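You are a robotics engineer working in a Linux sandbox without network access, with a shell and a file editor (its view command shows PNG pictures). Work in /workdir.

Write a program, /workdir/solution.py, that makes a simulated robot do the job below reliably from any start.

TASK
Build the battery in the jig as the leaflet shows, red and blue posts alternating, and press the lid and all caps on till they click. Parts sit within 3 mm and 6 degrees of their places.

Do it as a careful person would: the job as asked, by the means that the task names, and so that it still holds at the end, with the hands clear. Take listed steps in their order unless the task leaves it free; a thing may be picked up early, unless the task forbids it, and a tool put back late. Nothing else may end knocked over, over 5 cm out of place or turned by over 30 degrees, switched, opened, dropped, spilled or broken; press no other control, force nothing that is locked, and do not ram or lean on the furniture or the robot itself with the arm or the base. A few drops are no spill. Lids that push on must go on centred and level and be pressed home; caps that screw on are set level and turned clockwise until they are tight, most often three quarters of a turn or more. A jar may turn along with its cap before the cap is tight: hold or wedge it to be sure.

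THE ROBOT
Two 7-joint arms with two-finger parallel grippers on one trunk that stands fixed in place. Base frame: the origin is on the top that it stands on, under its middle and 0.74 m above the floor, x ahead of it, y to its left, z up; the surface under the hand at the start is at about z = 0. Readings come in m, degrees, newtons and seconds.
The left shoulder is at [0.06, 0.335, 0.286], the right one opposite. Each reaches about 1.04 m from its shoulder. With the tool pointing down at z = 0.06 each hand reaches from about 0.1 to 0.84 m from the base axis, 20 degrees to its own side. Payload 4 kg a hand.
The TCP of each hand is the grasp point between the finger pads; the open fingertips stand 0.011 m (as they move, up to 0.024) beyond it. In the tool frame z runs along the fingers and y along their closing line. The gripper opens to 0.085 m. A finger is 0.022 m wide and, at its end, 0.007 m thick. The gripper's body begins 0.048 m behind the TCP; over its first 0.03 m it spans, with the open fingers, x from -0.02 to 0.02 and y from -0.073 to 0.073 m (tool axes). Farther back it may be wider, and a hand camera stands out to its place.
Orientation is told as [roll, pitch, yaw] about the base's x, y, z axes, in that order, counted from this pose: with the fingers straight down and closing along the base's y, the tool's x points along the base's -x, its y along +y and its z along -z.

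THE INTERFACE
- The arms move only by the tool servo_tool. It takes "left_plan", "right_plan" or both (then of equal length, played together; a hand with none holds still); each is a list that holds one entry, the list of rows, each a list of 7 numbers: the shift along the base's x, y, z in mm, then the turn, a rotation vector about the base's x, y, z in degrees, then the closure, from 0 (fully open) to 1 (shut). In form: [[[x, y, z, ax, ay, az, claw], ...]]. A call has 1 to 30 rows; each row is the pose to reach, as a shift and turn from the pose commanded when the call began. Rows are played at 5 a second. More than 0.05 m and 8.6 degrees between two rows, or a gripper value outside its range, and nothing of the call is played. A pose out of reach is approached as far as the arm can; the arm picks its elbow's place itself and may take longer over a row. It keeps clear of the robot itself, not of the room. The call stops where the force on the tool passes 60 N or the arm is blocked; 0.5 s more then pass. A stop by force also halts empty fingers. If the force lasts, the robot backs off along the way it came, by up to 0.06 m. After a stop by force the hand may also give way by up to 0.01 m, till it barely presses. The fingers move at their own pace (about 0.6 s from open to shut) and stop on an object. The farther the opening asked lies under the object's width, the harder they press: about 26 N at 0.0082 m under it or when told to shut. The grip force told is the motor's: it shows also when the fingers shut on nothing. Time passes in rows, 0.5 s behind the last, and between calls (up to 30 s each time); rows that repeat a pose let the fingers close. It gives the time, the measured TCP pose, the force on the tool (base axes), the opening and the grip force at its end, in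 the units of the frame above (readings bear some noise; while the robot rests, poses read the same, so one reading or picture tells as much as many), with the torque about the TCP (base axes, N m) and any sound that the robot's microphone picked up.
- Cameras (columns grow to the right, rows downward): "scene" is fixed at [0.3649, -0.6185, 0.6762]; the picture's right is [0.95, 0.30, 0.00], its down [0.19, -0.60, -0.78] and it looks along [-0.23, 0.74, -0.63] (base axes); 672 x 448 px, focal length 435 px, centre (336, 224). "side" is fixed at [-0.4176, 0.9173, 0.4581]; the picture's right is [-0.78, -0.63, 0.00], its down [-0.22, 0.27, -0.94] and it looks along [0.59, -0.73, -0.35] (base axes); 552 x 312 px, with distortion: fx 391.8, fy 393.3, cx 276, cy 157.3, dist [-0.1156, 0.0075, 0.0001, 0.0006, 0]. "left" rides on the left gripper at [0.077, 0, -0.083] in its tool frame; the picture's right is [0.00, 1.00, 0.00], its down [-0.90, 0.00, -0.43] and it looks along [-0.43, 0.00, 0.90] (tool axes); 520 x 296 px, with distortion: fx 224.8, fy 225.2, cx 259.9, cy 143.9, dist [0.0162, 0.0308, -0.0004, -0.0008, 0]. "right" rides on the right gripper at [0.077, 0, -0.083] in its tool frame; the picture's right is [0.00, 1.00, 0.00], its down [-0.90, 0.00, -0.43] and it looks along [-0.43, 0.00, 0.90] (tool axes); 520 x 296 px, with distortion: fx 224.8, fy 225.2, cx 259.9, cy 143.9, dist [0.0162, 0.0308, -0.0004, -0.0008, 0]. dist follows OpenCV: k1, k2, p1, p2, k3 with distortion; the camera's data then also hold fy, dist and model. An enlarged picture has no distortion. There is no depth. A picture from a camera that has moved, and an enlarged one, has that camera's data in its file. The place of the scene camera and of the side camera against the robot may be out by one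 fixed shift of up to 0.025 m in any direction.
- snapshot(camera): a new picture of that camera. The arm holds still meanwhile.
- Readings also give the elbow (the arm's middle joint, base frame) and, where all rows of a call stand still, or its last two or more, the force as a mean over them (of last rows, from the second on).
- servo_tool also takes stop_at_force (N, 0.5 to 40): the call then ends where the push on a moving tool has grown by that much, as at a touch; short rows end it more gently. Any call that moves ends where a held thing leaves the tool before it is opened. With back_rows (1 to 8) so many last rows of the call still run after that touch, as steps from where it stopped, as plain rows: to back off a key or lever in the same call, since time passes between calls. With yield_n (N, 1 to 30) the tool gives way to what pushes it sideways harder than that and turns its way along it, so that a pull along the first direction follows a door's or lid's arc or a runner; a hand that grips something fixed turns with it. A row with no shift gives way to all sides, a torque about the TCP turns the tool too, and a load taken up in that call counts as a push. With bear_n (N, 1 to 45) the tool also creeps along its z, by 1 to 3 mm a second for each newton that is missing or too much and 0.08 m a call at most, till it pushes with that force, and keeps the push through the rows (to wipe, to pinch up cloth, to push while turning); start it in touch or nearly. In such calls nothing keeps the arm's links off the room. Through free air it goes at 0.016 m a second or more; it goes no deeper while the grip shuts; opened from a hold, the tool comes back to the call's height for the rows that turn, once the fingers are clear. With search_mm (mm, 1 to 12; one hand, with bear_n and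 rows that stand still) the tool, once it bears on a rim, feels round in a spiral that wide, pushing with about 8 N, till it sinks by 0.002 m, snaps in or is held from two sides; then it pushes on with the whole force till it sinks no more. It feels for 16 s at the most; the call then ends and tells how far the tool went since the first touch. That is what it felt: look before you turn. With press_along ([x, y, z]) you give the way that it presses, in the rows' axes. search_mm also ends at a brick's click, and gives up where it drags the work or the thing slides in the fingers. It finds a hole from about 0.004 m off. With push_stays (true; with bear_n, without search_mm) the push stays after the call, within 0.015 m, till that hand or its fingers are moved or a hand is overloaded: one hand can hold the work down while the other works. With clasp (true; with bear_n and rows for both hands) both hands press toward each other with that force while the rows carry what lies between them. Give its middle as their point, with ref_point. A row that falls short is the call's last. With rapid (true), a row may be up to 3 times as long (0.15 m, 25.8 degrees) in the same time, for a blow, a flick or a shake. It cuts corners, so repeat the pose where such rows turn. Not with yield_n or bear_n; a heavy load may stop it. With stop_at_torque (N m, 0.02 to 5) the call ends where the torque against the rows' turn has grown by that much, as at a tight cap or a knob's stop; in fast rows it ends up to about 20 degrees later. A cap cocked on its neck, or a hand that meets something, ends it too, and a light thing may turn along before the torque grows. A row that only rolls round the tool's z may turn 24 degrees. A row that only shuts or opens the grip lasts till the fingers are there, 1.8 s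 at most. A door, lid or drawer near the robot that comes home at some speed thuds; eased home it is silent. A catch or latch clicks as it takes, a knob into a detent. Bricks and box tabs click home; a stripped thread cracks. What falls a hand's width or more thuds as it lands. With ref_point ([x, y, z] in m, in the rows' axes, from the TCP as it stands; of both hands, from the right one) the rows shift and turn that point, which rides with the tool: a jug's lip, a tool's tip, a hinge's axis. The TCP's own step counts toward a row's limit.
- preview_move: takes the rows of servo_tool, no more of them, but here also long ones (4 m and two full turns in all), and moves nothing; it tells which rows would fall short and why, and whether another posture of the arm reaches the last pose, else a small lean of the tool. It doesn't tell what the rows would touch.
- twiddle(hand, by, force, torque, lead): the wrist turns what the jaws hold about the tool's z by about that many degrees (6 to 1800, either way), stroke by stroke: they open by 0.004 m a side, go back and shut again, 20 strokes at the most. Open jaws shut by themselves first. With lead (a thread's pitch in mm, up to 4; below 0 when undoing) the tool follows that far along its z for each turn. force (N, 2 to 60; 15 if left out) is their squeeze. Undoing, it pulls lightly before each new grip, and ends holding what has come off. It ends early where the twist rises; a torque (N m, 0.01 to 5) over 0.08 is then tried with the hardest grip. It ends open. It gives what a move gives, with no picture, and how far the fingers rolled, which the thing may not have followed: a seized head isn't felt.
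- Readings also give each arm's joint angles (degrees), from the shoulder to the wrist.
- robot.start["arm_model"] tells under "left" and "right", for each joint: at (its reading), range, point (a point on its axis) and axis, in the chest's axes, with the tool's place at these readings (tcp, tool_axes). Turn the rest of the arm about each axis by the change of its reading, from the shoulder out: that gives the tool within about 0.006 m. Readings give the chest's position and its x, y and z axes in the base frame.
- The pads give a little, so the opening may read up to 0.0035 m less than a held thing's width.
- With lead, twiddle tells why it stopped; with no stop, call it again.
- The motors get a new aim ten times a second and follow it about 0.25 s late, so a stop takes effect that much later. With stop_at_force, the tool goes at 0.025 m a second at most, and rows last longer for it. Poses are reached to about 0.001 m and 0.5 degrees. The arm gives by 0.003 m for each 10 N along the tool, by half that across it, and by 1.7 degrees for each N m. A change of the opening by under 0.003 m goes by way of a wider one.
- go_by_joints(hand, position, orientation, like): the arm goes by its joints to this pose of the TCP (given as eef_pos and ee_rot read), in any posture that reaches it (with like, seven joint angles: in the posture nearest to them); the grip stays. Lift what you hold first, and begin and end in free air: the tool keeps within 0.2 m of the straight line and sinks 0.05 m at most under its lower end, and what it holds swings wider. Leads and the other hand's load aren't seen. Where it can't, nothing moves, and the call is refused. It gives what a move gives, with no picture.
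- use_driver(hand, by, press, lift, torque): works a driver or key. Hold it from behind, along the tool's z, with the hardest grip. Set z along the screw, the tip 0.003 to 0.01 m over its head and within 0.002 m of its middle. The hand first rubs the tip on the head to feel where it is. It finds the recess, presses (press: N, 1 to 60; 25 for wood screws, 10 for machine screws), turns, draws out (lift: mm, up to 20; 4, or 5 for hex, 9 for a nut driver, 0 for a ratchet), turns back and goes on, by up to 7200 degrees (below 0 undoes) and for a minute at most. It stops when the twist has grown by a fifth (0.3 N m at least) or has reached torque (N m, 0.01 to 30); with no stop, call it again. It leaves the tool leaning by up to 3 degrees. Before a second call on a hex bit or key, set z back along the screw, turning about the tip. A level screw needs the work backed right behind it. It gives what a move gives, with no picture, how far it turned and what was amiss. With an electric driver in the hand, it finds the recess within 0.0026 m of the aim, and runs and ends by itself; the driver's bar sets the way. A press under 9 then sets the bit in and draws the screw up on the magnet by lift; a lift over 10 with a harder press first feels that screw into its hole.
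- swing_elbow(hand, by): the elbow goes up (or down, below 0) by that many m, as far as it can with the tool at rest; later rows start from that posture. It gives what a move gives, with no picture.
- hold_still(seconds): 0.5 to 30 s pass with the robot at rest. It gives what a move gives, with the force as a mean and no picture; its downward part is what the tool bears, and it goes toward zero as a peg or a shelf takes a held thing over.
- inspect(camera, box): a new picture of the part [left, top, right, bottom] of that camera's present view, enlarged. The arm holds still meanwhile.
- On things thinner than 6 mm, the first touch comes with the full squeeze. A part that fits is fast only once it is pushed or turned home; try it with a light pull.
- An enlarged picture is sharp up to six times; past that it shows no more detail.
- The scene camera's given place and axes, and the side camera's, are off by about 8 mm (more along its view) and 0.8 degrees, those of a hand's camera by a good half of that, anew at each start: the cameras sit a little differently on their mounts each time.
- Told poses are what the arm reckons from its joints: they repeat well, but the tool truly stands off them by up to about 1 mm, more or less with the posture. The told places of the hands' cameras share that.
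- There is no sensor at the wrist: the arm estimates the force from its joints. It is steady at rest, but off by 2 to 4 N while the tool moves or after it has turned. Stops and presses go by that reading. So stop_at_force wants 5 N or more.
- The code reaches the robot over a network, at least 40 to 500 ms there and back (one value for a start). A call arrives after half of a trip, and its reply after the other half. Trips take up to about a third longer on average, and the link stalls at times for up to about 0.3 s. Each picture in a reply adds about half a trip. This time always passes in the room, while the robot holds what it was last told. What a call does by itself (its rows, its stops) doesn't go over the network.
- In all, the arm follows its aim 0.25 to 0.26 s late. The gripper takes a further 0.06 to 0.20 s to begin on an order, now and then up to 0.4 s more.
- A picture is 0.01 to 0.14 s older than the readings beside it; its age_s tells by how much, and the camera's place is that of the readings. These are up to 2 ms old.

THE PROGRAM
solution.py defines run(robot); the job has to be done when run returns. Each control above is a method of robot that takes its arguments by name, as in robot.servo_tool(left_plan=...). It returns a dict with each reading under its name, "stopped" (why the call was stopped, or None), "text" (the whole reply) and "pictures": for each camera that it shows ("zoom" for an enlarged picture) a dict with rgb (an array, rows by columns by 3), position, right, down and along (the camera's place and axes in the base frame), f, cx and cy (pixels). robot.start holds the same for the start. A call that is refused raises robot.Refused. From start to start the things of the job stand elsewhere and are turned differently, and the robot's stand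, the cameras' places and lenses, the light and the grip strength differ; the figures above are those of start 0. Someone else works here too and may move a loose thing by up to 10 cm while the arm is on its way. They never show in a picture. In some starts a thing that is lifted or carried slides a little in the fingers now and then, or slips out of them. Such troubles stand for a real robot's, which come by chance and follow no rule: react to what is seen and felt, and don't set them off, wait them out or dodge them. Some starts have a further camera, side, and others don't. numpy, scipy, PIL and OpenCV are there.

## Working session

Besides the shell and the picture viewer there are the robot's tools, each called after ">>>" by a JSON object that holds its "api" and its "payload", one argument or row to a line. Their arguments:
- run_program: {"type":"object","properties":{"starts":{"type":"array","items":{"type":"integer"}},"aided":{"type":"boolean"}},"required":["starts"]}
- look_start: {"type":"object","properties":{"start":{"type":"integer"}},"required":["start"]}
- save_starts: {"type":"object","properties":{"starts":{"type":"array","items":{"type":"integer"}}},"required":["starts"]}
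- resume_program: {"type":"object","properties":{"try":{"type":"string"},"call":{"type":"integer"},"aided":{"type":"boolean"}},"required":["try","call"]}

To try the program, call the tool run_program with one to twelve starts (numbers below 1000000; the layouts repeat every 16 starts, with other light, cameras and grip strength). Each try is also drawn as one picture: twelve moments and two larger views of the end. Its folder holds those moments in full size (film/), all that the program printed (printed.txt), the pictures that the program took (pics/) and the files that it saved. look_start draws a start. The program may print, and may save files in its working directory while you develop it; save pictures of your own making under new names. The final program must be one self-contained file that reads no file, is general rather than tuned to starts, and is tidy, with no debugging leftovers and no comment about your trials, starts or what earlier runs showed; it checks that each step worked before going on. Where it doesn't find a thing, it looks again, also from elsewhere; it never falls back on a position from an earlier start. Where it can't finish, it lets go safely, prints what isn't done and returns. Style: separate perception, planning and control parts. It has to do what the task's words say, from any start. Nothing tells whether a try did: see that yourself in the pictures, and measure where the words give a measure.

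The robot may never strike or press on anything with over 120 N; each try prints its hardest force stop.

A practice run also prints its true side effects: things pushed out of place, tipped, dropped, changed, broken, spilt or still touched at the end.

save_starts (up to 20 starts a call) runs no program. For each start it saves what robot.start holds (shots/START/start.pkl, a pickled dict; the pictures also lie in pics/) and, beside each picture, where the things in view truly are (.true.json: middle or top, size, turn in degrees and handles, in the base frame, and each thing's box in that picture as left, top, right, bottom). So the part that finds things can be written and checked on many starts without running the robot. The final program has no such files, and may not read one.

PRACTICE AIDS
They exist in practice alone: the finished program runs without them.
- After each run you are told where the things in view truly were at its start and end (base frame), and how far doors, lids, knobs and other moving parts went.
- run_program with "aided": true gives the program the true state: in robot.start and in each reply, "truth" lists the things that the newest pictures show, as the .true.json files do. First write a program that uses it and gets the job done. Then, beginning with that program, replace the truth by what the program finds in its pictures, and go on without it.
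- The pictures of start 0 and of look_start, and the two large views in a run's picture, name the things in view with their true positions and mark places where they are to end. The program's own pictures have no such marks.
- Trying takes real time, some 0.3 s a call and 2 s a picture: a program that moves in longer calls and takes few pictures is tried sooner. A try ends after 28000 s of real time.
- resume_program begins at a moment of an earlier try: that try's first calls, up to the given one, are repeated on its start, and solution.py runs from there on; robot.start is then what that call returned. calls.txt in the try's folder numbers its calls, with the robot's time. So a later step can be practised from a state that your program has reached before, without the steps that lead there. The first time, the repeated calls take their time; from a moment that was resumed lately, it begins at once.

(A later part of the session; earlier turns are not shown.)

```bash
cd /workdir && cat src/c_perception.py
```

```text
# ======================================================================================================
# Perception
# ======================================================================================================

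HUES = {'yellow': (48, 21), 'red': (2, 16), 'blue': (220, 24), 'green': (122, 32)}
CONTRASTS = {'yellow': (3, 1, -4), 'red': (2, -1, -1), 'blue': (-3, -1, 4), 'green': (-1, 2, -1), 'black': (-1, -1, -1)}
TINTED = 0.35


def tint_of(rgb, tint):
    """How strongly pixels show a colour."""
    hue, saturation, value = np.moveaxis(cv2.cvtColor(rgb, cv2.COLOR_RGB2HSV), -1, 0)
    if tint == 'black':
        return 100 / (value + 70)
    middle, width = HUES[tint]
    glare = np.maximum(value / 180, 1) ** 2
    return saturation * glare * value / (value + 10) * np.clip((width + 5 - np.abs(wrap(hue - middle))) / 5, 0, 1)


def told_pose(picture):
    u, _, vt = np.linalg.svd(np.c_[picture['right'], picture['down'], picture['along']])
    return frame(picture['position'], u @ vt)


class Camera:
    """A hand's camera. Its mount is the shift and turn, about the TCP, by which it sits off its told place."""

    def __init__(self, picture, tool):
        self.on_tool = inverse(tool) @ told_pose(picture)
        self.focal, self.centre = picture['f'], np.array([picture['cx'], picture['cy']])
        self.size = np.array(picture['rgb'].shape[1::-1])
        self.mount, self.gain = np.zeros(6), np.ones(3)

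    def lens(self, tools):
        return tools @ motion(self.mount) @ self.on_tool

    def pixels(self, tools, points):
        """Where the points show from each tool pose, and how far ahead of the lens they are."""
        poses = self.lens(tools)
        local = (points - poses[..., None, :3, 3]) @ poses[..., :3, :3]
        depth = np.maximum(local[..., 2:], MM)
        return local[..., :2] / depth * self.focal + self.centre, depth[..., 0]


class View:
    """One picture without distortion, with the boxes of the robot as it stood."""

    def __init__(self, picture, camera, tool, robot):
        self.rgb, self.camera, self.tool, self.robot = picture['rgb'], camera, tool, robot
        self.on_tool = inverse(tool) @ told_pose(picture)
        self.focal, self.centre = picture['f'], np.array([picture['cx'], picture['cy']]) - 0.5
        self.size = np.array(self.rgb.shape[1::-1])

    @property
    def pose(self):
        return self.tool @ motion(self.camera.mount) @ self.on_tool

    @property
    def eye(self):
        return self.pose[:3, 3]

    def smooth(self):
        return cv2.GaussianBlur((self.rgb * self.camera.gain).astype(np.float32), (0, 0), 0.8)

    def clear(self):
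        """A coarse mask of where the robot does not stand in the picture."""
        columns, rows = np.meshgrid(*[np.arange(2, size + 4, 4.0) for size in self.size])
        ends = self.eye + self.rays(np.c_[columns.ravel(), rows.ravel()])
        return ~blocked(ends, self.eye, self.robot, 3 * MM).any(0).reshape(rows.shape)

    def clear_at(self, pixels):
        inside = np.clip(pixels, 2, self.size - 3)
        cells = (inside // 4).astype(int)
        return (inside == pixels).all(-1) & self.clear[cells[..., 1], cells[..., 0]]

    def mask(self, tint):
        return (tint_of(self.smooth(), tint) > TINTED).astype(np.uint8)

    def project(self, points):
        local = apply(inverse(self.pose), points)
        return local[..., :2] / np.maximum(local[..., 2:], 1e-6) * self.focal + self.centre

    def rays(self, pixels):
        return unit(np.c_[(pixels - self.centre) / self.focal, np.ones(len(pixels))] @ self.pose[:3, :3].T)

    def colours(self, points):
        return cv2.remap(self.smooth(), self.project(points).astype(np.float32), None, cv2.INTER_LINEAR)

    def pixel_size(self, point):
        return norm(point - self.eye) / self.focal

    def shows(self, points, boxes, margin=2):
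        """Which points lie in the picture with neither the robot nor one of the boxes before them."""
        pixels = self.project(points)
        shown = ((pixels > margin) & (pixels < self.size - 1 - margin)).all(-1)
        if shown.any():
            boxes, points = np.concatenate([boxes, self.robot]), points[shown]
            middle = points.mean(0)
            boxes = boxes[blocked(middle, self.eye, boxes, norm(points - middle).max() + 2 * MM)[:, 0]]
            shown[shown] = ~blocked(points, self.eye, boxes).any(0)
        return shown


# ---- Fitting a shape to the edges in pictures ---------------------------------------------------------

def match_edges(shape, pose, view, boxes, reach, backdrop=NOTHING):
    """The shape's visible edge points, their outward directions, and how far out the picture has each edge.

    That offset is nan where no edge is within reach. Coloured edges do not show before the backdrop's boxes.
    """
    points, outward, tints = shape.edges(apply(inverse(pose), view.eye))
    points, outward = apply(pose, points), outward @ pose[:3, :3].T
    pixel = view.pixel_size(apply(pose, shape.middle))
    reach = max(reach, 2 * pixel)
    step = max(pixel / 2, reach / 24)
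    shown = view.shows(points, boxes, reach / pixel + 4)
    shown &= (tints == '') | ~blocked(points + 0.5 * MM * outward, 3 * points - 2 * view.eye, backdrop).any(0)
    points, outward, tints = points[shown], outward[shown], tints[shown]
    if not len(points):
        return points, outward, np.zeros(0)
    offsets = np.arange(-round(reach / step) - 5, round(reach / step) + 6) * step
    line = points[:, None] + offsets[:, None] * outward[:, None]
    along = np.cross(outward, unit(view.eye - points))[:, None] * 3 * step
    profile = (view.colours(line - along) + view.colours(line) + view.colours(line + along)) / 3
    offsets, fall = offsets[5:-5], profile[:, 4:-6] - profile[:, 6:-4]
    slope, score = norm(fall), np.ones(fall.shape[:2])
    for tint in set(tints) - {''}:
        strength = tint_of(profile[tints == tint], tint)
        slope[tints == tint] = np.maximum(fall[tints == tint] @ unit(CONTRASTS[tint]), 0)
        score[tints == tint] = 1.5 * np.clip((strength[:, :-10] - strength[:, 10:]) / 0.3, 0, 1)
    score *= slope / (slope + 6 + 0.06 * profile[:, 5:-5].mean(-1))
    score[:, 1:-1] *= (slope[:, 1:-1] >= slope[:, 2:]) & (slope[:, 1:-1] > slope[:, :-2])
    score[:, [0, -1]] = 0
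    rows, best = np.arange(len(points)), (score * np.exp(-(offsets / reach) ** 2))[:, 1:-1].argmax(1) + 1
    before, peak, after = slope[rows, best - 1], slope[rows, best], slope[rows, best + 1]
    found = offsets[best] + step / 2 * (before - after) / np.minimum(before + after - 2 * peak, -1e-6)
    return points, outward, np.where(score[rows, best] > 0.25, found, np.nan)


def spread(*values):
    """How far a fit may move: along x, y and z in mm, then about them in degrees."""
    return np.r_[np.multiply(values[:3], MM), np.radians(values[3:])]


ANY_WAY = spread(10, 10, 10, 20, 20, 20)
ON_BENCH = spread(30, 30, 0.5, 0.05, 0.05, 20)


@dataclass
class Fit:
    pose: np.ndarray
    support: float


def fit(shape, pose, views, boxes, reach, freedom=ANY_WAY, about=None, cameras=(), backdrop=NOTHING):
    """Moves a pose till the shape's edges lie on those in the views; support is the share that then do.

    The freedom is told in the frame `about`. Each view may shift a little, as the arm's readings do, and the
    cameras named may turn on their mounts.
    """
    about = frame(apply(pose, shape.middle)) if about is None else about
    pixels = [view.pixel_size(about[:3, 3]) for view in views]
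    play = [np.full(3, 0.2 * MM + 2e-3 * norm(view.eye - about[:3, 3])) for view in views]
    if len(views) == 1:
        play[0][:] = 1e-6
    prior = np.concatenate([freedom, *play, np.full(3 * len(cameras), np.radians(0.6))]) ** -2.0
    state = np.concatenate([np.zeros(6 + 3 * len(views))] + [camera.mount[3:] for camera in cameras])
    mounts = {camera: slice(len(state) - 3 * k - 3, len(state) - 3 * k) for k, camera in enumerate(cameras[::-1])}
    start, support = pose, 0.0
    for reach in np.geomspace(reach, 0.6 * MM, 2 + int(1.7 * np.log2(reach / MM + 1))):
        slopes, misses, scales, weights, looked = [], [], [], [], 0
        for k, view in enumerate(views):
            own = slice(6 + 3 * k, 9 + 3 * k)
            points, outward, miss = match_edges(shape, moved(pose, state[own]), view, boxes, reach, backdrop)
            looked += len(miss)
            found = np.isfinite(miss)
            points, outward = points[found], outward[found]
            slope = np.zeros((len(points), len(state)))
            slope[:, :6], slope[:, own] = edge_slopes(points, outward, about), outward
            if view.camera in mounts:
                slope[:, mounts[view.camera]] = -edge_slopes(points, outward, view.tool)[:, 3:]
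            slopes.append(slope)
            misses.append(miss[found])
            scales.append(np.full(len(points), max(reach / 3, 0.8 * pixels[k])))
            weights.append(np.full(len(points), 100 / max(len(miss), 100)))
        slope, miss, scale, weight = map(np.concatenate, (slopes, misses, scales, weights))
        change = np.zeros(len(state))
        for slackness in (3, 2, 1.5, 1, 1):
            weighted = slope.T * weight / scale ** 2 / (1 + ((miss - slope @ change) / scale / slackness) ** 2) ** 2
            change = np.linalg.solve(weighted @ slope + np.diag(prior), weighted @ miss - prior * state)
        state += change
        pose = about @ motion(state) @ inverse(about) @ start
        for camera, own in mounts.items():
            camera.mount[3:] = state[own]
        met = np.abs(miss - slope @ change) < np.maximum(1.5 * scale, 0.55 * MM / len(views))
        support = met.sum() / max(looked, min(12 * len(views), 30))
    return Fit(pose, support)


def edge_slopes(points, outward, about):
    """How fast edge points move outward for shifts and turns in the given frame."""
    return np.c_[outward @ about[:3, :3], np.cross(points - about[:3, 3], outward) @ about[:3, :3]]


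def best_fit(shape, poses, views, boxes, reach, keep=3, backdrop=NOTHING, **options):
    """The best of the fits that begin at the most promising of the poses."""
    def promise(pose):
        misses = np.concatenate([match_edges(shape, pose, view, boxes, reach, backdrop)[2] for view in views])
        return np.nansum(np.exp(-(2 * misses / reach) ** 2)) / max(len(misses), 30)

    poses = sorted(poses, key=promise)[-keep:] if len(poses) > keep else poses
    return max((fit(shape, pose, views, boxes, reach, backdrop=backdrop, **options) for pose in poses),
               key=lambda found: found.support)


def balance_colours(views):
    """Sets a camera's gains so that the bench and the floor, which fill most of its wide views, are grey."""
    pixels = np.concatenate([view.rgb[::4, ::4].reshape(-1, 3) for view in views]).astype(float)
    views[0].camera.gain = 175 / np.median(pixels[pixels.sum(1) > np.median(pixels.sum(1))], axis=0)


def mount_by_fingers(views, width):
    """Shifts a camera on its mount till the open fingers, the same in all its wide views, are where they show."""
    view = copy.copy(views[0])
    view.camera.mount = np.zeros(6)
    view.rgb, view.robot = np.percentile([other.rgb for other in views], 70, axis=0), NOTHING
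    tried = np.array(list(itertools.product(range(-20, 21, 5), range(-20, 21, 5), (-12, 0, 12)))) * MM
    found = best_fit(pads(width), moved(view.tool, tried @ view.pose[:3, :3].T), [view], NOTHING, 5 * MM,
                     freedom=spread(20, 20, 20, 0.01, 0.01, 0.01), about=view.tool)
    view.camera.mount[:3] = -(inverse(view.tool) @ found.pose)[:3, 3]
    return found.support


def set_up_camera(views, width):
    """Sets a camera's colours and place from its wide views. Tells whether that worked."""
    if len(views) < 3:
        return False
    balance_colours(views)
    return mount_by_fingers(views, width) > 0.6


# ---- Finding the fixtures in wide views ---------------------------------------------------------------

class Overhead:
    """The bench as if seen from straight above, put together from wide views."""

    CELL = 3 * MM

    def __init__(self, views):
        self.views = views
        self.grid = np.stack(np.meshgrid(np.arange(-32, 224), np.arange(-320, 320), 0, indexing='ij'),
                             -1)[:, :, 0] * self.CELL

    def mean(self, height, measure):
        points, total, count = self.grid + height * UP, 0.0, 1.0
        for view in self.views:
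            seen = view.clear_at(view.project(points))
            total, count = total + measure(view.colours(points)) * seen, count + seen
        return total / count

    def patch(self, tint, height, size):
        """The middle of the largest patch of a colour."""
        strength = cv2.GaussianBlur(self.mean(height, lambda rgb: tint_of(rgb, tint) > TINTED) ** 3,
                                    (0, 0), size / self.CELL)
        return self.grid.reshape(-1, 3)[strength.argmax()]

    def edges(self, height):
        """Edges at that height, as complex numbers whose angle is twice the edge's direction."""
        def measure(rgb):
            light = np.log(rgb + 20)
            square = ((cv2.Sobel(light, -1, 0, 1) * 1j - cv2.Sobel(light, -1, 1, 0)) ** 2).sum(-1)
            return square / (np.abs(square) + 0.3)
        return self.mean(height, measure)

    def places(self, shape, count=8):
        """The poses on the bench at which the shape's level top edges best meet those that are seen."""
        s = shape.samples
        s = s[(np.abs(s[:, 5]) < 0.01) & (np.maximum(s[:, 8], s[:, 11]) > 0.3)]
        heights = s[:, 2].round(3)
        spectra = {height: fft2(self.edges(height).astype(np.complex64)) for height in set(heights)}
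        found = []
        for yaw in np.arange(0, 360, 1.5):
            cells = np.rint(apply(turn('z', yaw), s[:, :3]) / self.CELL).astype(int)
            directions = ((s[:, 3] + 1j * s[:, 4]) * np.exp(1j * np.radians(yaw))) ** 2
            product = 0
            for height, spectrum in spectra.items():
                template = np.zeros_like(spectrum)
                np.add.at(template, tuple(cells[heights == height, :2].T), directions[heights == height])
                product = product + spectrum * fft2(template).conj()
            score = ifft2(product).real
            found.append((score.max(), level(self.grid.reshape(-1, 3)[score.argmax()], yaw)))
        return distinct([pose for _, pose in sorted(found, key=lambda f: -f[0])], count,
                        lambda a, b: distance(a, b) < 0.02 and turn_between(a, b) < 8)


def distinct(items, count, alike):
    """The first so many items of which no two are alike."""
    kept = []
    for item in items:
        if len(kept) < count and not any(alike(item, other) for other in kept):
            kept.append(item)
    return kept


def find_case(views):
    """The green case, to a few mm."""
    middle = Overhead(views).patch('green', 0.07, 0.03)
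    poses = [level(middle, yaw) for yaw in range(-90, 90, 10)]
    return best_fit(CASE.shape, poses, views, MAST, 0.02, freedom=spread(30, 30, 5, 0.05, 0.05, 20))


def label_to_front(pose, views, boxes):
    """The case's pose, turned so that the wall with the red and the blue mark is its front."""
    def evidence(case):
        votes = [0.0]
        for view, tint in itertools.product(views, CASE.marks):
            point = case.mark(tint)[None]
            if angle_between(view.eye - point[0], -case.pose[:3, 0]) < 82 and view.shows(point, boxes)[0]:
                colour = view.colours(point[None])
                votes.append((tint_of(colour, tint) - tint_of(colour, 'green')).item())
        return np.mean(votes)
    return max((Thing(CASE, pose @ turn('z', yaw)) for yaw in (0, 180)), key=evidence).pose


# ---- Finding the parts by their colours ---------------------------------------------------------------

@dataclass(eq=False)
class Spot:
    """A place where the rays to patches of one colour meet."""

    tint: str
    point: np.ndarray
    votes: float


def patches(view, tint, known):
    """The pixels of each patch of a colour that none of the known things accounts for."""
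    mask = view.mask(tint)
    for thing in known:
        if angle_between(thing.middle - view.eye, view.pose[:3, 2]) < 60:
            rim_width = 1 + round(1.5 * MM / view.pixel_size(thing.middle))
            for solid in thing.kind.shape.solids:
                if solid.tint == tint:
                    hull = cv2.convexHull(np.rint(view.project(apply(thing.pose, solid.vertices))).astype(np.int32))
                    cv2.polylines(cv2.fillConvexPoly(mask, hull, 0), [hull], True, 0, 2 * rim_width)
    count, labels, stats, _ = cv2.connectedComponentsWithStats(mask)
    return [np.argwhere(labels == k)[:, ::-1] for k in range(1, count) if stats[k, cv2.CC_STAT_AREA] > 7]


def meeting(eyes_a, rays_a, eyes_b, rays_b):
    """Where pairs of rays come closest, and by how much they miss each other."""
    cosine = (rays_a * rays_b).sum(1)
    on_a, on_b = ((rays * (eyes_b - eyes_a)).sum(1) for rays in (rays_a, rays_b))
    sine2 = np.maximum(1 - cosine ** 2, 1e-9)
    a = eyes_a + ((on_a - cosine * on_b) / sine2)[:, None] * rays_a
    b = eyes_b + ((cosine * on_a - on_b) / sine2)[:, None] * rays_b
    return (a + b) / 2, np.where(sine2 > 0.02, norm(a - b), np.inf)


def find_spots(views, tint, known, least=1.55):
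    """Spots of a colour, about as large as a cap or a link; those on which most views agree come first."""
    screens = np.concatenate([MAST[2:]] + [thing.boxes() for thing in known if thing.kind is LEAFLET])
    sightings = np.array([np.r_[view.eye, view.rays(pixels.mean(0)[None])[0], len(pixels) / view.focal ** 2]
                          for view in views for pixels in patches(view, tint, known)
                          if view.clear_at(pixels).mean() > 0.8]).reshape(-1, 7)
    sightings = sightings[sightings[:, 5] < -0.3]
    floor = sightings[:, :3] - sightings[:, 3:6] * (sightings[:, 2:3] - 0.012) / sightings[:, 5:6]
    free = ~blocked(floor, sightings[:, :3], screens).any(0)
    eyes, rays, sizes = np.split(sightings[free], [3, 6], axis=1)
    first, second = np.triu_indices(len(rays), 1)
    points, miss = meeting(eyes[first], rays[first], eyes[second], rays[second])
    points = np.r_[points[(miss < 7 * MM) & (points[:, 2] > -0.008) & (points[:, 2] < 0.14)], floor[free]]
    ways = points[:, None] - eyes
    areas = sizes[:, 0] * (norm(ways) / MM) ** 2
    votes = np.maximum(1 - (norm(np.cross(ways, rays)) / (8 * MM)) ** 2, 0) * (areas > 50) * (areas < 2500)
    spots = []
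    while votes.size and votes.sum(1).max() > least:
        k = votes.sum(1).argmax()
        across = (np.eye(3) - rays[:, :, None] * rays[:, None]) * votes[k, :, None, None]
        pull = np.linalg.solve(across.sum(0) + 0.01 * np.eye(3), np.einsum('nij,nj->i', across, ways[k]))
        spots.append(Spot(tint, points[k] - pull, votes[k].sum()))
        votes[:, votes[k] > 0] = 0
    return spots


def marked_poses(kind, red, blue):
    """The poses that put a kind's red and blue marks on two points, the upright one first."""
    def axes(a, b):
        return frame((a + b) / 2, pointing(b - a, UP))

    marks = [np.multiply(kind.marks[tint], MM) for tint in ('red', 'blue')]
    if abs(norm(blue - red) - norm(marks[1] - marks[0])) > 7 * MM:
        return []
    poses = axes(red, blue) @ turn('z', sorted(range(-120, 121, 15), key=abs)) @ inverse(axes(*marks))
    return [pose for pose in poses if kind.lowest(pose) > -0.2 * kind.shape.radius]


def find_marked(kind, views, known, boxes):
    """The fits of the things of a kind that have a red and a blue mark, the best first."""
    fits = []
    for red, blue in itertools.product(*[find_spots(views, tint, known) for tint in ('red', 'blue')]):
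        if poses := marked_poses(kind, red.point, blue.point):
            near = [view for view in views if view.clear_at(view.project((red.point + blue.point) / 2))]
            if kind is not LEAFLET:
                fits.append(best_fit(kind.shape, poses, near or views, boxes, 6 * MM))
            elif abs(red.point[2] + blue.point[2] - 2 * kind.marks['red'][2] * MM) < 0.025:
                pose = level(poses[0][:3, 3] * [1, 1, 0], heading(poses[0]))
                fits.append(fit(kind.shape, pose, views, boxes, 8 * MM, ON_BENCH))
    fits = sorted((found for found in fits if found.support > 0.66), key=lambda found: -found.support)
    return distinct(fits, kind.count, lambda a, b: distance(a.pose, b.pose) < 0.015)


def outline(view, spot, known, boxes):
    """Rows of a direction across the line of sight and how far the patch at the spot reaches that way."""
    sight, pixel = spot.point - view.eye, view.pixel_size(spot.point)
    found = patches(view, spot.tint, known)
    near = [(norm(pixels - view.project(spot.point)) * pixel < 14 * MM).sum() for pixels in found]
    if max(near, default=0) * (pixel / MM) ** 2 < 40:
        return np.zeros((0, 4))
    rays = view.rays(found[np.argmax(near)])
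    points = rays * (sight @ sight / (rays @ sight))[:, None] - sight
    directions = ALL_ROUND[:, :3, 0] @ pointing(sight, view.pose[:3, 0]).T
    farthest = points[(points @ directions.T).argmax(0)]
    free = view.shows(spot.point + farthest + 3 * MM * directions - 0.02 * unit(sight), boxes)
    return np.c_[directions, (farthest * directions).sum(1)][free]


def outlined_poses(kind, point, outlines):
    """The poses of a small part that explain its outlines best; each of them may be shifted a little."""
    directions, extents = np.split(np.concatenate(outlines), [3], axis=1)
    slopes = np.c_[directions, block_diag(*[rows[:, :3] for rows in outlines])]
    solver = np.linalg.solve(slopes.T @ slopes + np.diag([0.01] * 3 + [1.0] * 3 * len(outlines)), slopes.T)
    yaw, pitch, roll = np.mgrid[0:360:15, 0:181:15, 0:1 if kind.round else 180:15].reshape(3, -1)
    turns = (turn('z', yaw) @ turn('y', pitch) @ turn('x', roll))[:, :3, :3]
    vertices = turns @ kind.shape.vertices.T
    misses = extents.T - (directions @ vertices).max(2)
    shifts = misses @ solver.T
    sunk = np.maximum(-(point[2] + shifts[:, 2] + vertices[:, 2].min(1)) - 3 * MM, 0)
    order = np.argsort(np.abs(misses - shifts @ slopes.T).mean(1) + 0.2 * sunk)
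    best = distinct(order[:300], 4, lambda a, b: np.abs(misses[a] - misses[b]).mean() < 0.3 * MM)
    return list(frame(point + shifts[best, :3], turns[best]))


def find_small(kinds, spot, views, known, boxes):
    """The kind of small part that fits the close views of a spot best, and its fit."""
    nearby = [other for other in find_spots(views, spot.tint, known) if norm(other.point - spot.point) < 0.02]
    spot = max(nearby + [spot], key=lambda other: other.votes)
    outlines = [rows for view in views if len(rows := outline(view, spot, known, boxes)) > 8]
    choices = list(itertools.combinations(outlines, 2)) + [outlines] * (len(outlines) > 2)
    return max(((kind, fit(kind.shape, pose, views, boxes, 3 * MM))
                for kind in kinds for choice in choices for pose in outlined_poses(kind, spot.point, choice)),
               key=lambda found: found[1].support, default=(None, Fit(None, 0.0)))


def settled(kind, pose):
    """The pose made truly level, and set on the bench, where it is nearly so."""
    if kind.round and abs(pose[2, 2]) < 0.99:
        pose = pose @ turn('z', np.degrees(np.arctan2(-pose[2, 1], -pose[2, 0])))
    ups = np.concatenate([(pose @ kind.spins)[:, :3, :3] @ rest[2, :3] for rest in kind.rests])
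    up = ups[ups[:, 2].argmax()]
    if angle_between(up, UP) < np.degrees(1.8 * MM / min(kind.shape.radius, 0.06)):
        middle = frame(apply(pose, kind.shape.middle))
        pose = middle @ motion(np.r_[0, 0, 0, np.cross(up, UP)]) @ inverse(middle) @ pose
    lowest = kind.lowest(pose)
    return moved(pose, -lowest * UP) if lowest < 2.5 * MM else pose
```

```bash
cd /workdir && cat src/d_planning.py
```

```text
# ======================================================================================================
# Planning
# ======================================================================================================

class Chain:
    """One arm with its elbow at the top. A posture lists azimuth, shoulder, elbow, twist, bend and roll."""

    UPPER, FORE, HAND = 0.4208, 0.3143, 0.3095
    LOW = np.array([-165, 2, 15, -120, 12, -184])
    HIGH = np.array([165, 115, 142, 120, 112, 184])
    PACE = np.array([30, 30, 40, 45, 45, 45])

    def __init__(self, shoulder):
        self.shoulder = shoulder
        self.outward = np.sign(shoulder[1])
        self.column = placed(frame(shoulder * [1, 1, 0]), COLUMN)
        lattice = self.hovering(*np.array(list(itertools.product(
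            range(-112, 113, 14), (0.22, 0.32, 0.42, 0.52, 0.62), (0.16, 0.25, 0.35), (0, 25), range(-150, 151, 60)))).T)
        self.viewpoints = lattice[self.slack(self.posture(lattice)) > 10]

    def hovering(self, azimuth, radius, height, lean=0.0, roll=0.0):
        """Tool poses round the arm's base; without a roll the camera is on the outer side."""
        return (frame(self.shoulder * [1, 1, 0]) @ turn('z', azimuth) @ shift(radius, 0, height)
                @ turn('z', roll) @ turn('x', 180) @ turn('y', lean))

    def parked(self, roll=0.0):
        return self.hovering(60 * self.outward, 0.46, 0.35, roll=roll)

    def posture(self, tool, near_roll=0.0):
        wrist = tool[..., :3, 3] - self.HAND * tool[..., :3, 2] - self.shoulder
        fold = (norm(wrist) ** 2 - self.UPPER ** 2 - self.FORE ** 2) / (2 * self.UPPER * self.FORE)
        elbow = np.arccos(np.clip(fold, -1, 1))
        shoulder = (np.arctan2(norm(wrist[..., :2]), wrist[..., 2])
                    - np.arctan2(self.FORE * np.sin(elbow), self.UPPER + self.FORE * np.cos(elbow)))
        azimuth = np.arctan2(wrist[..., 1], wrist[..., 0])
        hand = turn('y', -np.degrees(shoulder + elbow)) @ turn('z', -np.degrees(azimuth)) @ tool
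        twist = np.arctan2(hand[..., 1, 2], hand[..., 0, 2])
        bend = np.arccos(np.clip(hand[..., 2, 2], -1, 1))
        roll = np.radians(near_roll + wrap(np.degrees(np.arctan2(-hand[..., 2, 1], hand[..., 2, 0])) - near_roll))
        return np.degrees(np.stack([azimuth, shoulder, elbow, twist, bend, roll], -1))

    def forward(self, posture):
        """The elbow's place and the tool's pose."""
        azimuth, shoulder, elbow, twist, bend, roll = np.moveaxis(posture, -1, 0)
        upper = frame(self.shoulder) @ turn('z', azimuth) @ turn('y', shoulder) @ shift(z=self.UPPER)
        fore = upper @ turn('y', elbow) @ shift(z=self.FORE)
        tool = fore @ turn('z', twist) @ turn('y', bend) @ shift(z=self.HAND) @ turn('z', roll + 180)
        return upper[..., :3, 3], tool

    def slack(self, posture):
        return np.minimum(posture - self.LOW, self.HIGH - posture).min(-1)

    def seconds(self, a, b):
        return norm((a - b) / self.PACE)

    def links(self, elbow, tool):
        wrist = tool[..., :3, 3] - self.HAND * tool[..., :3, 2]
        return together(rod(self.shoulder, elbow, 0.06), rod(elbow, wrist, 0.052))

    def body(self, tool, hand, elbow=None):
        elbow = self.forward(self.posture(tool))[0] if elbow is None else elbow
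        return np.concatenate([self.column, self.links(elbow, tool), placed(tool, hand)])


class Space:
    """The room that one arm has among the obstacles, with its posture and the poses at which it has failed."""

    ROOMY = 0.035
    CRUISE = 0.07

    def __init__(self, chain, obstacles, now, shunned):
        self.chain, self.obstacles, self.now, self.shunned = chain, obstacles, now, shunned

    def clearance(self, tools, hand, far, slack=0.0):
        """How far the arm keeps from everything at each tool pose; below zero where it cannot be."""
        postures = self.chain.posture(tools)
        hand = placed(tools, hand)
        links = self.chain.links(self.chain.forward(postures)[0], tools)
        least = np.where(self.chain.slack(postures) > slack, bounds(hand)[0][..., 2].min(1), -1.0)
        able = least > 0
        least[able] = np.minimum(gaps(hand[able], np.concatenate([self.obstacles, self.chain.column]), far),
                                 gaps(links[able], self.obstacles, far))
        return least

    def shunning(self, tools):
        """How often the arm has failed near each tool pose."""
        failed = np.reshape(self.shunned, (-1, 1, 4, 4))
        return ((distance(tools, failed) < 0.08) & (turn_between(tools, failed) < 20)).sum(0)

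    def leg(self, a, b, step):
        return self.chain.forward(np.linspace(a, b, int(np.abs(b - a).max() / step) + 3))[1]

    def leg_cost(self, a, b, hand, allowed):
        tools = self.leg(a, b, 2.0)[1:-1]
        clear = self.clearance(tools, hand, self.ROOMY, -np.inf)
        if clear.min() < allowed:
            return np.inf
        low = np.minimum(bounds(placed(tools, hand))[0][..., 2].min(1) / self.CRUISE, 1)
        return 0.2 + self.chain.seconds(a, b) * (1 + np.mean(25 * (1 - clear / self.ROOMY) ** 2 + 8 * (1 - low)))

    def waypoints(self, posture):
        """Postures over one end of a way, and high ones all round the arm's base."""
        chain, end = self.chain, self.chain.forward(posture)[1]
        away = unit((end[:3, 3] - chain.shoulder) * [1, 1, 0])
        poses = [moved(end, up * UP + out * away)
                 for up in (0.0, 0.04, 0.09, 0.16, 0.26) for out in (-0.07, 0.0, 0.07) if up or out]
        poses += [end @ shift(z=-back) for back in (0.05, 0.11, 0.17)]
        for radius, height in ((0.32, 0.2), (0.38, 0.36)):
            poses += list(chain.hovering(np.arange(-100, 101, 25), radius, height, roll=-posture[5]))
        postures = chain.posture(np.array(poses), posture[5])
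        return postures[chain.slack(postures) > min(chain.slack(posture) - 3, 0)]

    def route(self, goal, hand):
        """Closely spaced tool poses along a clear way, or None."""
        ends = [self.now, self.chain.posture(goal)]
        nodes = np.concatenate([ends, *map(self.waypoints, ends)])
        clear = self.clearance(self.chain.forward(nodes)[1], hand, self.ROOMY, -np.inf)
        allowed = np.clip(clear[:2].min() - MM, -0.02, 0)
        nodes = nodes[(clear > 0) | (np.arange(len(nodes)) < 2)]
        costs = 0.2 + self.chain.seconds(nodes[:, None], nodes[None])
        known = set()
        while True:
            total, towards = dijkstra(costs, indices=1, return_predecessors=True)
            if not np.isfinite(total[0]):
                return None
            legs = [(0, towards[0])]
            while legs[-1][1] != 1:
                legs.append((legs[-1][1], towards[legs[-1][1]]))
            if known.issuperset(legs):
                return np.concatenate([self.leg(nodes[a], nodes[b], 0.5) for a, b in legs])
            for a, b in set(legs) - known:
                costs[a, b] = costs[b, a] = self.leg_cost(nodes[a], nodes[b], hand, allowed)
                known |= {(a, b), (b, a)}


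# ---- Where to look from -------------------------------------------------------------------------------

@dataclass(eq=False)
class Target:
    """A place that is to be seen from several sides; a camera that is named is to be turned well between views."""

    point: np.ndarray
    radius: float
    wanted: int = 3
    camera: Camera = None
    views: list = field(default_factory=list)

    def worth(self, camera, lenses):
        sight = lenses[:, :3, 3] - self.point
        novelty = np.full(len(lenses), float(self.camera in (None, camera)))
        for view in self.views:
            novelty = np.minimum(novelty, turn_between(lenses, view.pose) / 110 if self.camera
                                 else angle_between(sight, view.eye - self.point) / 35)
        return (novelty > 0.45) * (angle_between(sight, UP) < 55) * (novelty * np.minimum(0.33 / norm(sight), 1)) ** 2


def best_viewpoint(space, camera, targets, boxes):
    """The value and the tool pose of the arm's best next view, and the targets that it shows."""
    chain, points = space.chain, np.array([target.point for target in targets])
    tools, lenses = chain.viewpoints, camera.lens(chain.viewpoints)
    pixels, depth = camera.pixels(tools, points)
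    margin = (np.array([target.radius for target in targets]) * 0.8 * camera.focal / depth)[..., None]
    gains = np.stack([target.worth(camera, lenses) for target in targets], 1)
    gains *= space.shunning(tools)[:, None] == 0
    gains *= ((pixels > margin) & (pixels < camera.size * [1, 0.72] - margin)).all(-1)
    efforts = 4 + chain.seconds(chain.posture(tools), space.now)
    probes = (points[:, None] + np.array([[0, 0, 8], [7, 0, 4], [-7, 0, 4], [0, 7, 4], [0, -7, 4]]) * MM).reshape(-1, 3)
    best = (0.0, None, [])
    for tried, k in enumerate(np.argsort(-gains.sum(1) / efforts)):
        if gains[k].sum() / efforts[k] <= best[0] * (1 + tried / 200):
            break
        hiding = np.concatenate([boxes, chain.body(tools[k], FINGERS)])
        share = 1 - blocked(probes, lenses[k, :3, 3], hiding).any(0).reshape(len(points), -1).mean(1)
        gain = gains[k] * (share > 0.7) * share ** 5
        if gain.sum() / efforts[k] > best[0] and space.clearance(tools[[k]], OPEN_HAND, 0.03)[0] > 0.02:
            best = (gain.sum() / efforts[k], tools[k], [t for t, g in zip(targets, gain) if g > 0.3 * gain.max()])
    return best


# ---- How to hold a part, and where to take it ---------------------------------------------------------

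BACK = shift(z=-0.05)
HOVER, LEAST_LIFT = 0.02, 0.008
SPARES = np.array([6, 4.5, 3, 1.5]) * MM


@dataclass
class Grips:
    """Ways to hold a part: the tool's poses in the part's frame, with the fingers' widths and the costs."""

    poses: np.ndarray
    widths: np.ndarray
    costs: np.ndarray = 0.0


@functools.cache
def grips_for(kind, step=15):
    """The grips that put enough of the pads on a part and keep the rest of the hand off it."""
    lean, flip, side, depth = np.array(list(itertools.product(
        range(-180, 180, step), [0] if len(kind.spins) > 1 else [0, 180], (0, -4, 4, -8, 8), (-1, 1, 3.5, 8)))).T
    found = []
    for pinch in kind.pinches:
        tip = fingertip(pinch.width)
        tools = turn('y', 180 + lean) @ turn('z', flip) @ shift(side * MM, 0, depth * MM - tip)
        patch = np.mgrid[-1:1:9j, 0:1, -1:1:15j].reshape(3, -1).T * [pinch.patch[0], 0, pinch.patch[1]] * MM
        x, _, z = ((patch - tools[:, None, :3, 3]) @ tools[:, :3, :3]).T
        covered = ((np.abs(x) < 10 * MM) & (z < tip - 0.5 * MM)).mean(0)
        tools = pinch.pose @ tools
        hands = placed(tools @ shift(z=1.5 * MM), hand_boxes(pinch.width + 5 * MM, 0.0))
        good = (covered > 0.3) & (gaps(hands, kind.boxes, MM) > 0)
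        costs = pinch.cost - 4 * np.log(covered + 1e-9) + 0.05 * np.abs(side)
        found.append((tools[good], np.full(good.sum(), pinch.width), costs[good]))
    return Grips(*map(np.concatenate, zip(*found)))


def pokes(point, leans):
    """The ways to set the shut fingertips down on a point."""
    yaw, lean, roll = np.array(list(itertools.product(range(0, 360, 30), leans, range(0, 360, 90)))).T
    tools = turn('z', yaw) @ turn('x', 180 + lean) @ turn('z', roll)
    touching = np.sign(-tools[:, 2, :3].round(3)) * [8 * MM, 7 * MM, fingertip(0)]
    return Grips(moved(tools @ frame(-touching), point + MM * UP), np.zeros(len(tools)), lean / 5)


def finger_spare(space, tool, width):
    """How far the fingers can open on each side of a part."""
    clear = space.clearance(np.array([tool] * len(SPARES)), hand_boxes(width, SPARES), 1.5 * MM)
    return SPARES[np.argmax(clear > clear[-1] - 0.2 * MM)]


def needed_lift(kind, pose):
    return LEAST_LIFT if kind.lowest(pose) < MM else kind.rise + HOVER


def free_lift(space, tool, hand, part):
    """How far the hand is to take a part straight up."""
    lifts = np.linspace(needed_lift(part.kind, part.pose), part.kind.rise + HOVER, 6)
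    clear = space.clearance(moved(tool, lifts[:, None] * UP), hand, 6 * MM)
    return lifts[np.argmin(np.r_[clear > clear[0] - 0.5 * MM, False]) - 1]


def rate(space, kind, pose, grips):
    """For each grip the cost of taking or leaving a part at a pose, and the tool's best pose for that."""
    chain, every = space.chain, pose @ kind.spins[:, None] @ grips.poses
    spin, grip = np.nonzero(every[..., 2, 2] < -0.2)
    for retreat, lift in ((np.eye(4), 0), (BACK, 0), (np.eye(4), needed_lift(kind, pose))):
        free = space.clearance(moved(every[spin, grip] @ retreat, lift * UP),
                               hand_boxes(grips.widths, SPARES[-1])[grip], 0.1 * MM) > 0
        spin, grip = spin[free], grip[free]
    tools, wide = every[spin, grip], hand_boxes(grips.widths, SPARES[1])[grip]
    postures, hands = chain.posture(tools), placed(tools, wide)
    overhang = norm((apply(pose, kind.shape.middle) - (tools @ shift(z=0.02))[:, :3, 3])[:, :2])
    costs = np.full(every.shape[:2], np.inf)
    costs[spin, grip] = (
        1.2 * (angle_between(tools[:, :3, 2], -UP) / 45) ** 2
        + (angle_between(tools[:, :3, 2] - 0.6 * tools[:, :3, 0], -UP) / 65) ** 4
        + 3 * np.maximum(1 - chain.slack(postures) / 12, 0) ** 2
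        + 0.08 * chain.seconds(postures, space.now)
        + 2.5 * (gaps(hands[:, :len(FINGERS)], space.obstacles, 0.1 * MM) < 0)
        + 2 * (1 - gaps(hands[:, len(FINGERS):], space.obstacles, 0.008) / 0.008)
        + 5 * (1 - gaps(hands, chain.column, 0.015) / 0.015) ** 2
        + 300 * np.maximum(overhang - 0.015, 0)
        + 4 * space.shunning(tools))
    return costs.min(0), every[costs.argmin(0), np.arange(len(grips.poses))]


def roomy_places(kind, bench, spaces):
    """Places of the bench where a part can be set down, by either arm or both."""
    known = np.array(bench.haunts)
    x, y = np.mgrid[0.1:0.5:0.02, known[:, 1].min():known[:, 1].max():0.02].reshape(2, -1)
    points = np.c_[x, y, 0 * x]
    obstacles = np.concatenate([spaces[0].obstacles, spaces[0].chain.column])
    funnel = together(rod(points, points + 0.03 * UP, 0.0), rod(points + 0.13 * UP, points + 0.2 * UP, 0.06))
    room = np.minimum(gaps(funnel[:, :1], obstacles, 0.07), gaps(funnel[:, 1:], obstacles, 0.07))
    awkward = np.array([np.maximum(np.abs(norm((points - space.chain.shoulder)[:, :2]) - 0.4) - 0.08, 0) ** 2
                        for space in spaces])
    best = {np.argmax(room - cost) for cost in (*awkward, awkward.max(0))}
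    return [points[k] for k in sorted(best) if room[k] > kind.shape.radius / 2]


def resting_poses(kind, bench, spaces):
    """The poses in which a part can be set down for a new grip."""
    poses = np.array([level(point + 4 * MM * UP, yaw) @ rest
                      for point in roomy_places(kind, bench, spaces) for rest in kind.rests
                      for yaw in ([0] if kind.round and abs(rest[2, 2]) > 0.9 else range(0, 360, 45))]).reshape(-1, 4, 4)
    return poses[gaps(placed(poses, kind.boxes), spaces[0].obstacles, 4 * MM) > 3 * MM]


@dataclass
class Move:
    """One arm's next visit: the tool's pose there, and the fingers' width on the part."""

    cost: float
    arm: int = None
    tool: np.ndarray = None
    width: float = None
    part: Thing = None


def best_move(spaces, part, grips, onward=lambda space, grips: 0.0):
    """The cheapest grip on a part as it lies, given what the grips of an arm will cost from then on."""
    moves = [Move(np.inf)]
    for arm, space in enumerate(spaces):
        costs, tools = rate(space, part.kind, part.pose, grips)
        able = np.isfinite(costs)
        if able.any():
            costs, widths = (costs + grips.costs)[able], grips.widths[able]
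            costs += onward(space, Grips(grips.poses[able], widths))
            moves.append(Move(costs.min(), arm, tools[able][costs.argmin()], widths[costs.argmin()], part))
    return min(moves, key=lambda move: move.cost)


def best_press(spaces, part):
    """The cheapest way to press a part home."""
    top = np.array([part.kind.pinches[0].pose[0, 3], 0, part.kind.shape.vertices[:, 2].max()])
    return best_move(spaces, part, pokes(top, (0, 10, 20)))


def best_drag(spaces, part):
    """The cheapest way to slide a part towards the open under a fingertip: the move, and the shift."""
    slides, obstacles = 0.035 * ALL_ROUND[:, :3, 0], np.concatenate([spaces[0].obstacles, spaces[0].chain.column])
    free = np.all([gaps(placed(moved(part.pose, share * slides + 2 * MM * UP), part.kind.boxes), obstacles, MM) > -MM
                   for share in (0.3, 0.6, 1)], axis=0)
    ends = part.middle + slides
    room = sum(gaps(together(rod(ends + up * UP, ends + (up + MM) * UP, 0.0)), obstacles, 0.04 + up / 2)
               for up in (0, 0.04, 0.1))
    top = np.r_[part.middle[:2], 2 * part.middle[2] - part.kind.lowest(part.pose)]
    ways = pokes(top, range(0, 61, 15))
    for slide in slides[free][np.argsort(-room[free])][:8]:
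        moves = []
        for arm, space in enumerate(spaces):
            clear = np.min([space.clearance(moved(ways.poses @ retreat, share * slide), hand_boxes(0.0, 0.0), MM)
                            for retreat in (np.eye(4), BACK) for share in (0, 1)], axis=0)
            costs = np.where(clear > 0, ways.costs + 4 * space.shunning(ways.poses), np.inf)
            costs += 0.08 * space.chain.seconds(space.chain.posture(ways.poses), space.now)
            moves.append(Move(costs.min(), arm, ways.poses[costs.argmin()], 0.0, part))
        if (move := min(moves, key=lambda move: move.cost)).cost < np.inf:
            return move, slide
    return Move(np.inf), None


class Ways:
    """The cheapest ways to bring parts of a kind to the first of some poses, if need be by way of the others."""

    NEW_GRIP = 3.0

    def __init__(self, kind, poses, spaces):
        self.kind, self.poses, self.remaining = kind, poses, np.zeros(1)
        if len(poses) > 1:
            grips = grips_for(kind)
            tables = np.array([[rate(space, kind, pose, grips)[0] for space in spaces] for pose in poses])
            carries = np.array([(table + tables + grips.costs).min((1, 2)) for table in tables])
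            self.remaining = dijkstra(carries + self.NEW_GRIP, indices=0)

    def onward(self, space, grips):
        return np.min([rate(space, self.kind, pose, grips)[0] + remaining
                       for pose, remaining in zip(self.poses, self.remaining) if np.isfinite(remaining)], axis=0)

    def places(self, space, hold, width):
        """For a held part and each pose: the cost of leaving it there, the pose's number, and the tool's pose."""
        grip = Grips(inverse(hold)[None], np.array([width]))
        offers = []
        for k, pose in enumerate(self.poses):
            (cost,), (tool,) = rate(space, self.kind, moved(pose, 2 * MM * UP), grip)
            offers.append((cost + self.remaining[k], k, moved(tool, -2 * MM * UP)))
        return offers
```

```bash
cd /workdir && cat src/e_control.py
```

```text
# ======================================================================================================
# Control
# ======================================================================================================

FINGERS_DOWN = np.diag([-1.0, 1.0, -1.0])
CLICKS = {'snap': 1, 'click': 1, 'pop': -1}


class Trouble(Exception):
    """A step did not go as planned."""


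class Lost(Trouble):
    """A part is not where it was believed to be."""

    def __init__(self, part, how):
        super().__init__(f'a {part.kind.name} {how}')
        self.part = part


class Arm:
    """The motions and readings of one arm. Its strain is how far the commanded place lies beyond the measured one."""

    def __init__(self, robot, side):
        self.robot, self.side = robot, side
        axes = robot.start['arm_model'][side]['point']
        self.chain = Chain(np.add(robot.start['chest position'], [*axes[0][:2], axes[1][2]]))
        self.opening = OPEN
        self.load, self.hold = None, None
        self.shunned, self.clicks = [], 0
        self.read(robot.start)
        self.camera = Camera(robot.start['pictures'][side], self.tool)

    def read(self, reply):
        position, angles, elbow, self.joints, self.force, self.width = (
            reply[f'{self.side}_{name}']
            for name in ('eef_pos', 'ee_rot', 'elbow', 'joint angles', 'ft_force', 'grip_width'))
        self.tool = frame(position, Rotation.from_euler('xyz', angles, degrees=True).as_matrix() @ FINGERS_DOWN)
        self.elbow, self.strain = np.array(elbow), np.zeros(3)
        self.clicks += sum(value * str(reply.get('heard')).count(sound) for sound, value in CLICKS.items())
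        return reply

    @property
    def posture(self):
        return self.chain.posture(self.tool, self.chain.outward * self.joints[6] / 2)

    def hand(self):
        """The boxes of the hand and of what it holds, in the tool's frame."""
        boxes = hand_boxes(min(self.width, OPEN), 0.0)
        return np.concatenate([boxes, placed(self.hold, self.load.kind.boxes)]) if self.load else boxes

    def body(self, pieces=None):
        return self.chain.body(self.tool, self.hand()[:pieces], self.elbow)

    def play(self, poses, **options):
        turns = Rotation.from_matrix(poses[:, :3, :3] @ self.tool[:3, :3].T).as_rotvec(degrees=True)
        closure = max(1 - self.opening / OPEN, 0)
        rows = np.c_[(poses[:, :3, 3] - self.tool[:3, 3] - self.strain) / MM, turns, np.full(len(poses), closure)]
        reply = self.read(self.robot.servo_tool(**{f'{self.side}_plan': [rows.tolist()]}, **options))
        if 'stop_at_force' in options and not reply['stopped'] and norm(self.force) > 10:
            self.strain = poses[-1, :3, 3] - self.tool[:3, 3]
        if self.load and 'left the tool' in str(reply['stopped']):
            self.read(self.robot.hold_still(seconds=0.5))
        if self.load:
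            self.load.pose = self.tool @ self.hold
            if self.width < 3 * MM:
                part, self.load = self.load, None
                raise Lost(part, 'has slipped out of the fingers')
        return reply

    def follow(self, way):
        """Moves along closely spaced poses, with a gentle start and end."""
        stride = 0.035 if self.load else 0.044
        effort = np.r_[0, np.cumsum(np.maximum(distance(way[1:], way[:-1]) / stride,
                                               turn_between(way[1:], way[:-1]) / 7.5) + 1e-9)]
        ends = np.linspace(0, effort[-1], int(effort[-1] / 22) + 2)
        for first, last in zip(ends, ends[1:]):
            count = int(last - first) + 1
            marks = first + (last - first) * np.r_[(np.arange(count) + 0.5) / count, 1, 1]
            reply = self.play(way[np.minimum(np.searchsorted(effort, marks), len(way) - 1)])
            if reply['stopped'] or 'out of reach' in reply['text']:
                raise Trouble(f"the {self.side} arm was held up: {reply['stopped'] or 'out of reach'}")
            if last < ends[-1]:
                self.raise_elbow()

    def glide(self, pose):
        self.follow(between(self.tool, pose, np.linspace(0, 1, 200)))

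    def feel(self, *poses, force=6.0, then_down=0.0):
        """Moves slowly through some poses, and on downwards more slowly still. Tells whether a touch ended that."""
        rows = []
        for a, b in zip((self.tool, *poses), poses):
            count = min(int(distance(a, b) / (5 * MM) + turn_between(a, b) / 4) + 1, 16 // len(poses))
            rows += list(between(a, b, np.arange(1, count + 1) / count))
        last = rows[-1] if rows else self.tool
        rows += [moved(last, -down * UP) for down in np.linspace(0, then_down, int(then_down / (1.6 * MM)) + 2)[1:]]
        reply = self.play(np.array(rows), stop_at_force=force)
        if 'out of reach' in reply['text']:
            raise Trouble(f'the {self.side} arm cannot reach that far')
        return bool(reply['stopped'])

    def feel_round(self, force):
        """Bears down and feels round for the hole or the post."""
        self.play(np.array([self.tool] * 3), bear_n=force, search_mm=4, press_along=[0, 0, -1])

    def set_fingers(self, opening):
        self.opening = opening
        self.play(np.array([self.tool] * 2))

    def let_go(self, opening):
        self.load = None
        self.set_fingers(opening)

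    def set_down(self):
        """Lowers what the hand holds till it bears, lets go of it and draws back."""
        while self.tool[2, 3] > 0.01 and not self.feel(moved(self.tool, -0.06 * UP)):
            pass
        self.let_go(self.width + 0.015)
        self.glide(self.tool @ BACK @ BACK)

    def raise_elbow(self, beyond=30):
        """Brings the elbow back to the top where it has wandered."""
        if abs(self.joints[2]) > beyond and self.posture[1] > 8:
            with contextlib.suppress(self.robot.Refused):
                self.read(self.robot.swing_elbow(hand=self.side, by=0.3))

    def unwind(self, pose):
        """Goes by the joints to the standard posture for a pose."""
        posture, sense = self.chain.posture(pose), self.chain.outward
        like = np.insert(posture * [-sense, 1, 1, sense, 1, sense], 2, 0.0)
        angles = Rotation.from_matrix(pose[:3, :3] @ FINGERS_DOWN).as_euler('xyz', degrees=True)
        self.read(self.robot.go_by_joints(hand=self.side, position=pose[:3, 3].tolist(),
                                          orientation=angles.tolist(), like=like.tolist()))

    def picture(self, point=None, radius=None):
        """The hand camera's whole view, or the part of it round a point."""
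        half = middle = self.camera.size / 2
        if point is not None:
            (pixel,), (depth,) = self.camera.pixels(self.tool, point[None])
            ratio = norm(point - self.camera.lens(self.tool)[:3, 3]) / depth
            half = middle * np.clip(radius * ratio * self.camera.focal / depth / middle[1], 1 / 6, 1)
            middle = np.clip(pixel, half, self.camera.size - half)
        corners = np.rint(np.r_[middle - half, middle + half]).astype(int)
        return self.robot.inspect(camera=self.side, box=corners.tolist())['pictures']['zoom']


class Pilot:
    """Moves the two arms round the things on the bench and round each other."""

    HIGH = 0.36

    def __init__(self, robot, bench):
        self.robot, self.bench = robot, bench
        self.arms = [Arm(robot, 'left'), Arm(robot, 'right')]
        self.busy = self.arms[0]

    @property
    def clicks(self):
        """How many parts have been heard to click home and not to come loose again."""
        return sum(arm.clicks for arm in self.arms)

    def other(self, arm):
        return self.arms[arm is self.arms[0]]

    def space(self, arm, *without, parked=True):
        """The arm's room, with the other arm parked or as it stands."""
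        other = self.other(arm)
        body = other.chain.body(other.chain.parked(), OPEN_HAND) if parked else other.body()
        obstacles = np.concatenate([self.bench.boxes(arm.load, other.load, *without), self.bench.fence(), body])
        return Space(arm.chain, obstacles, arm.posture, arm.shunned)

    def spaces(self, *without):
        return [self.space(arm, *without) for arm in self.arms]

    def get_ready(self):
        for arm in self.arms:
            if arm.tool[2, 3] < self.HIGH:
                arm.glide(moved(arm.tool, (self.HIGH - arm.tool[2, 3]) * UP))
            if arm.joints[1] > 0:
                arm.raise_elbow()
        for arm in self.arms:
            if abs(arm.joints[2]) > 30 or arm.chain.slack(arm.posture) < 0:
                arm.unwind(arm.chain.parked(-arm.chain.outward * np.clip(arm.joints[6], -120, 120)))

    def go(self, arm, goal):
        for last_try in (False, True):
            way = self.space(arm, parked=False).route(goal, arm.hand())
            if way is None and arm.tool[2, 3] < self.HIGH / 2:
                arm.feel(arm.tool @ BACK)
            if way is None:
                raise Trouble(f'the {arm.side} arm finds no way')
            try:
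                arm.follow(way)
                return arm.raise_elbow()
            except Trouble as trouble:
                if last_try or 'out of reach' not in str(trouble):
                    raise
                arm.raise_elbow(beyond=5)

    def park(self, arm):
        goal = arm.chain.parked(-np.clip(arm.posture[5], -150, 150))
        if distance(arm.tool, goal) > 0.01:
            self.go(arm, goal)

    def travel(self, arm, goal):
        """Takes an arm to a pose; the other one first parks if it is anywhere near the way."""
        chain, other = arm.chain, self.other(arm)
        elbows, tools = chain.forward(np.linspace(arm.posture, chain.posture(goal), 12))
        swept = np.concatenate([chain.links(elbows, tools), placed(tools, arm.hand())], 1)
        if gaps(swept, other.body()[len(COLUMN):], 0.15).min() < 0.15:
            self.park(other)
        self.busy = arm
        self.go(arm, goal)

    def reach_viewpoint(self, arm, tool):
        """Takes an open hand to a pose. Tells whether it got there."""
        arm.opening = OPEN
        with contextlib.suppress(Trouble), self.visit(arm, tool, tool):
            return True
        return False

    @contextlib.contextmanager
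    def visit(self, arm, tool, start):
        """Takes an arm to the start of its work at a tool pose. On trouble it draws back there and shuns that pose."""
        arrived = False
        try:
            self.travel(arm, start)
            arrived = True
            yield
        except Trouble as trouble:
            if not isinstance(trouble, Lost):
                arm.shunned.append(tool)
            if arrived and distance(arm.tool, start) > 5 * MM:
                arm.glide(start)
            raise

    def set_aside(self, arm):
        """Sets down a part, however it is held, at a roomy place if the arm gets to one. Gives the part."""
        part, space = arm.load, self.space(arm)
        tools = np.reshape([moved(ALL_ROUND @ frame(rotation=FINGERS_DOWN), point + 0.14 * UP)
                            for point in roomy_places(part.kind, self.bench, [space])], (-1, 4, 4))
        tools = tools[space.clearance(tools, arm.hand(), 0.02) > 0.01]
        with contextlib.suppress(Trouble):
            if len(tools):
                self.travel(arm, tools[arm.chain.seconds(arm.chain.posture(tools), space.now).argmin()])
        if arm.load:
            arm.set_down()
        return part

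    def withdraw(self):
        """Sets down whatever is still held and takes the hands away."""
        for arm in sorted(self.arms, key=lambda arm: arm is not self.busy):
            with contextlib.suppress(Trouble, self.robot.Refused):
                if arm.load:
                    self.set_aside(arm)
            with contextlib.suppress(Trouble, self.robot.Refused):
                self.park(arm)

    def look(self, arm, point=None, radius=None):
        robot = np.concatenate([arm.body(len(FINGERS)), self.other(arm).body()])
        return View(arm.picture(point, radius), arm.camera, arm.tool, robot)
```

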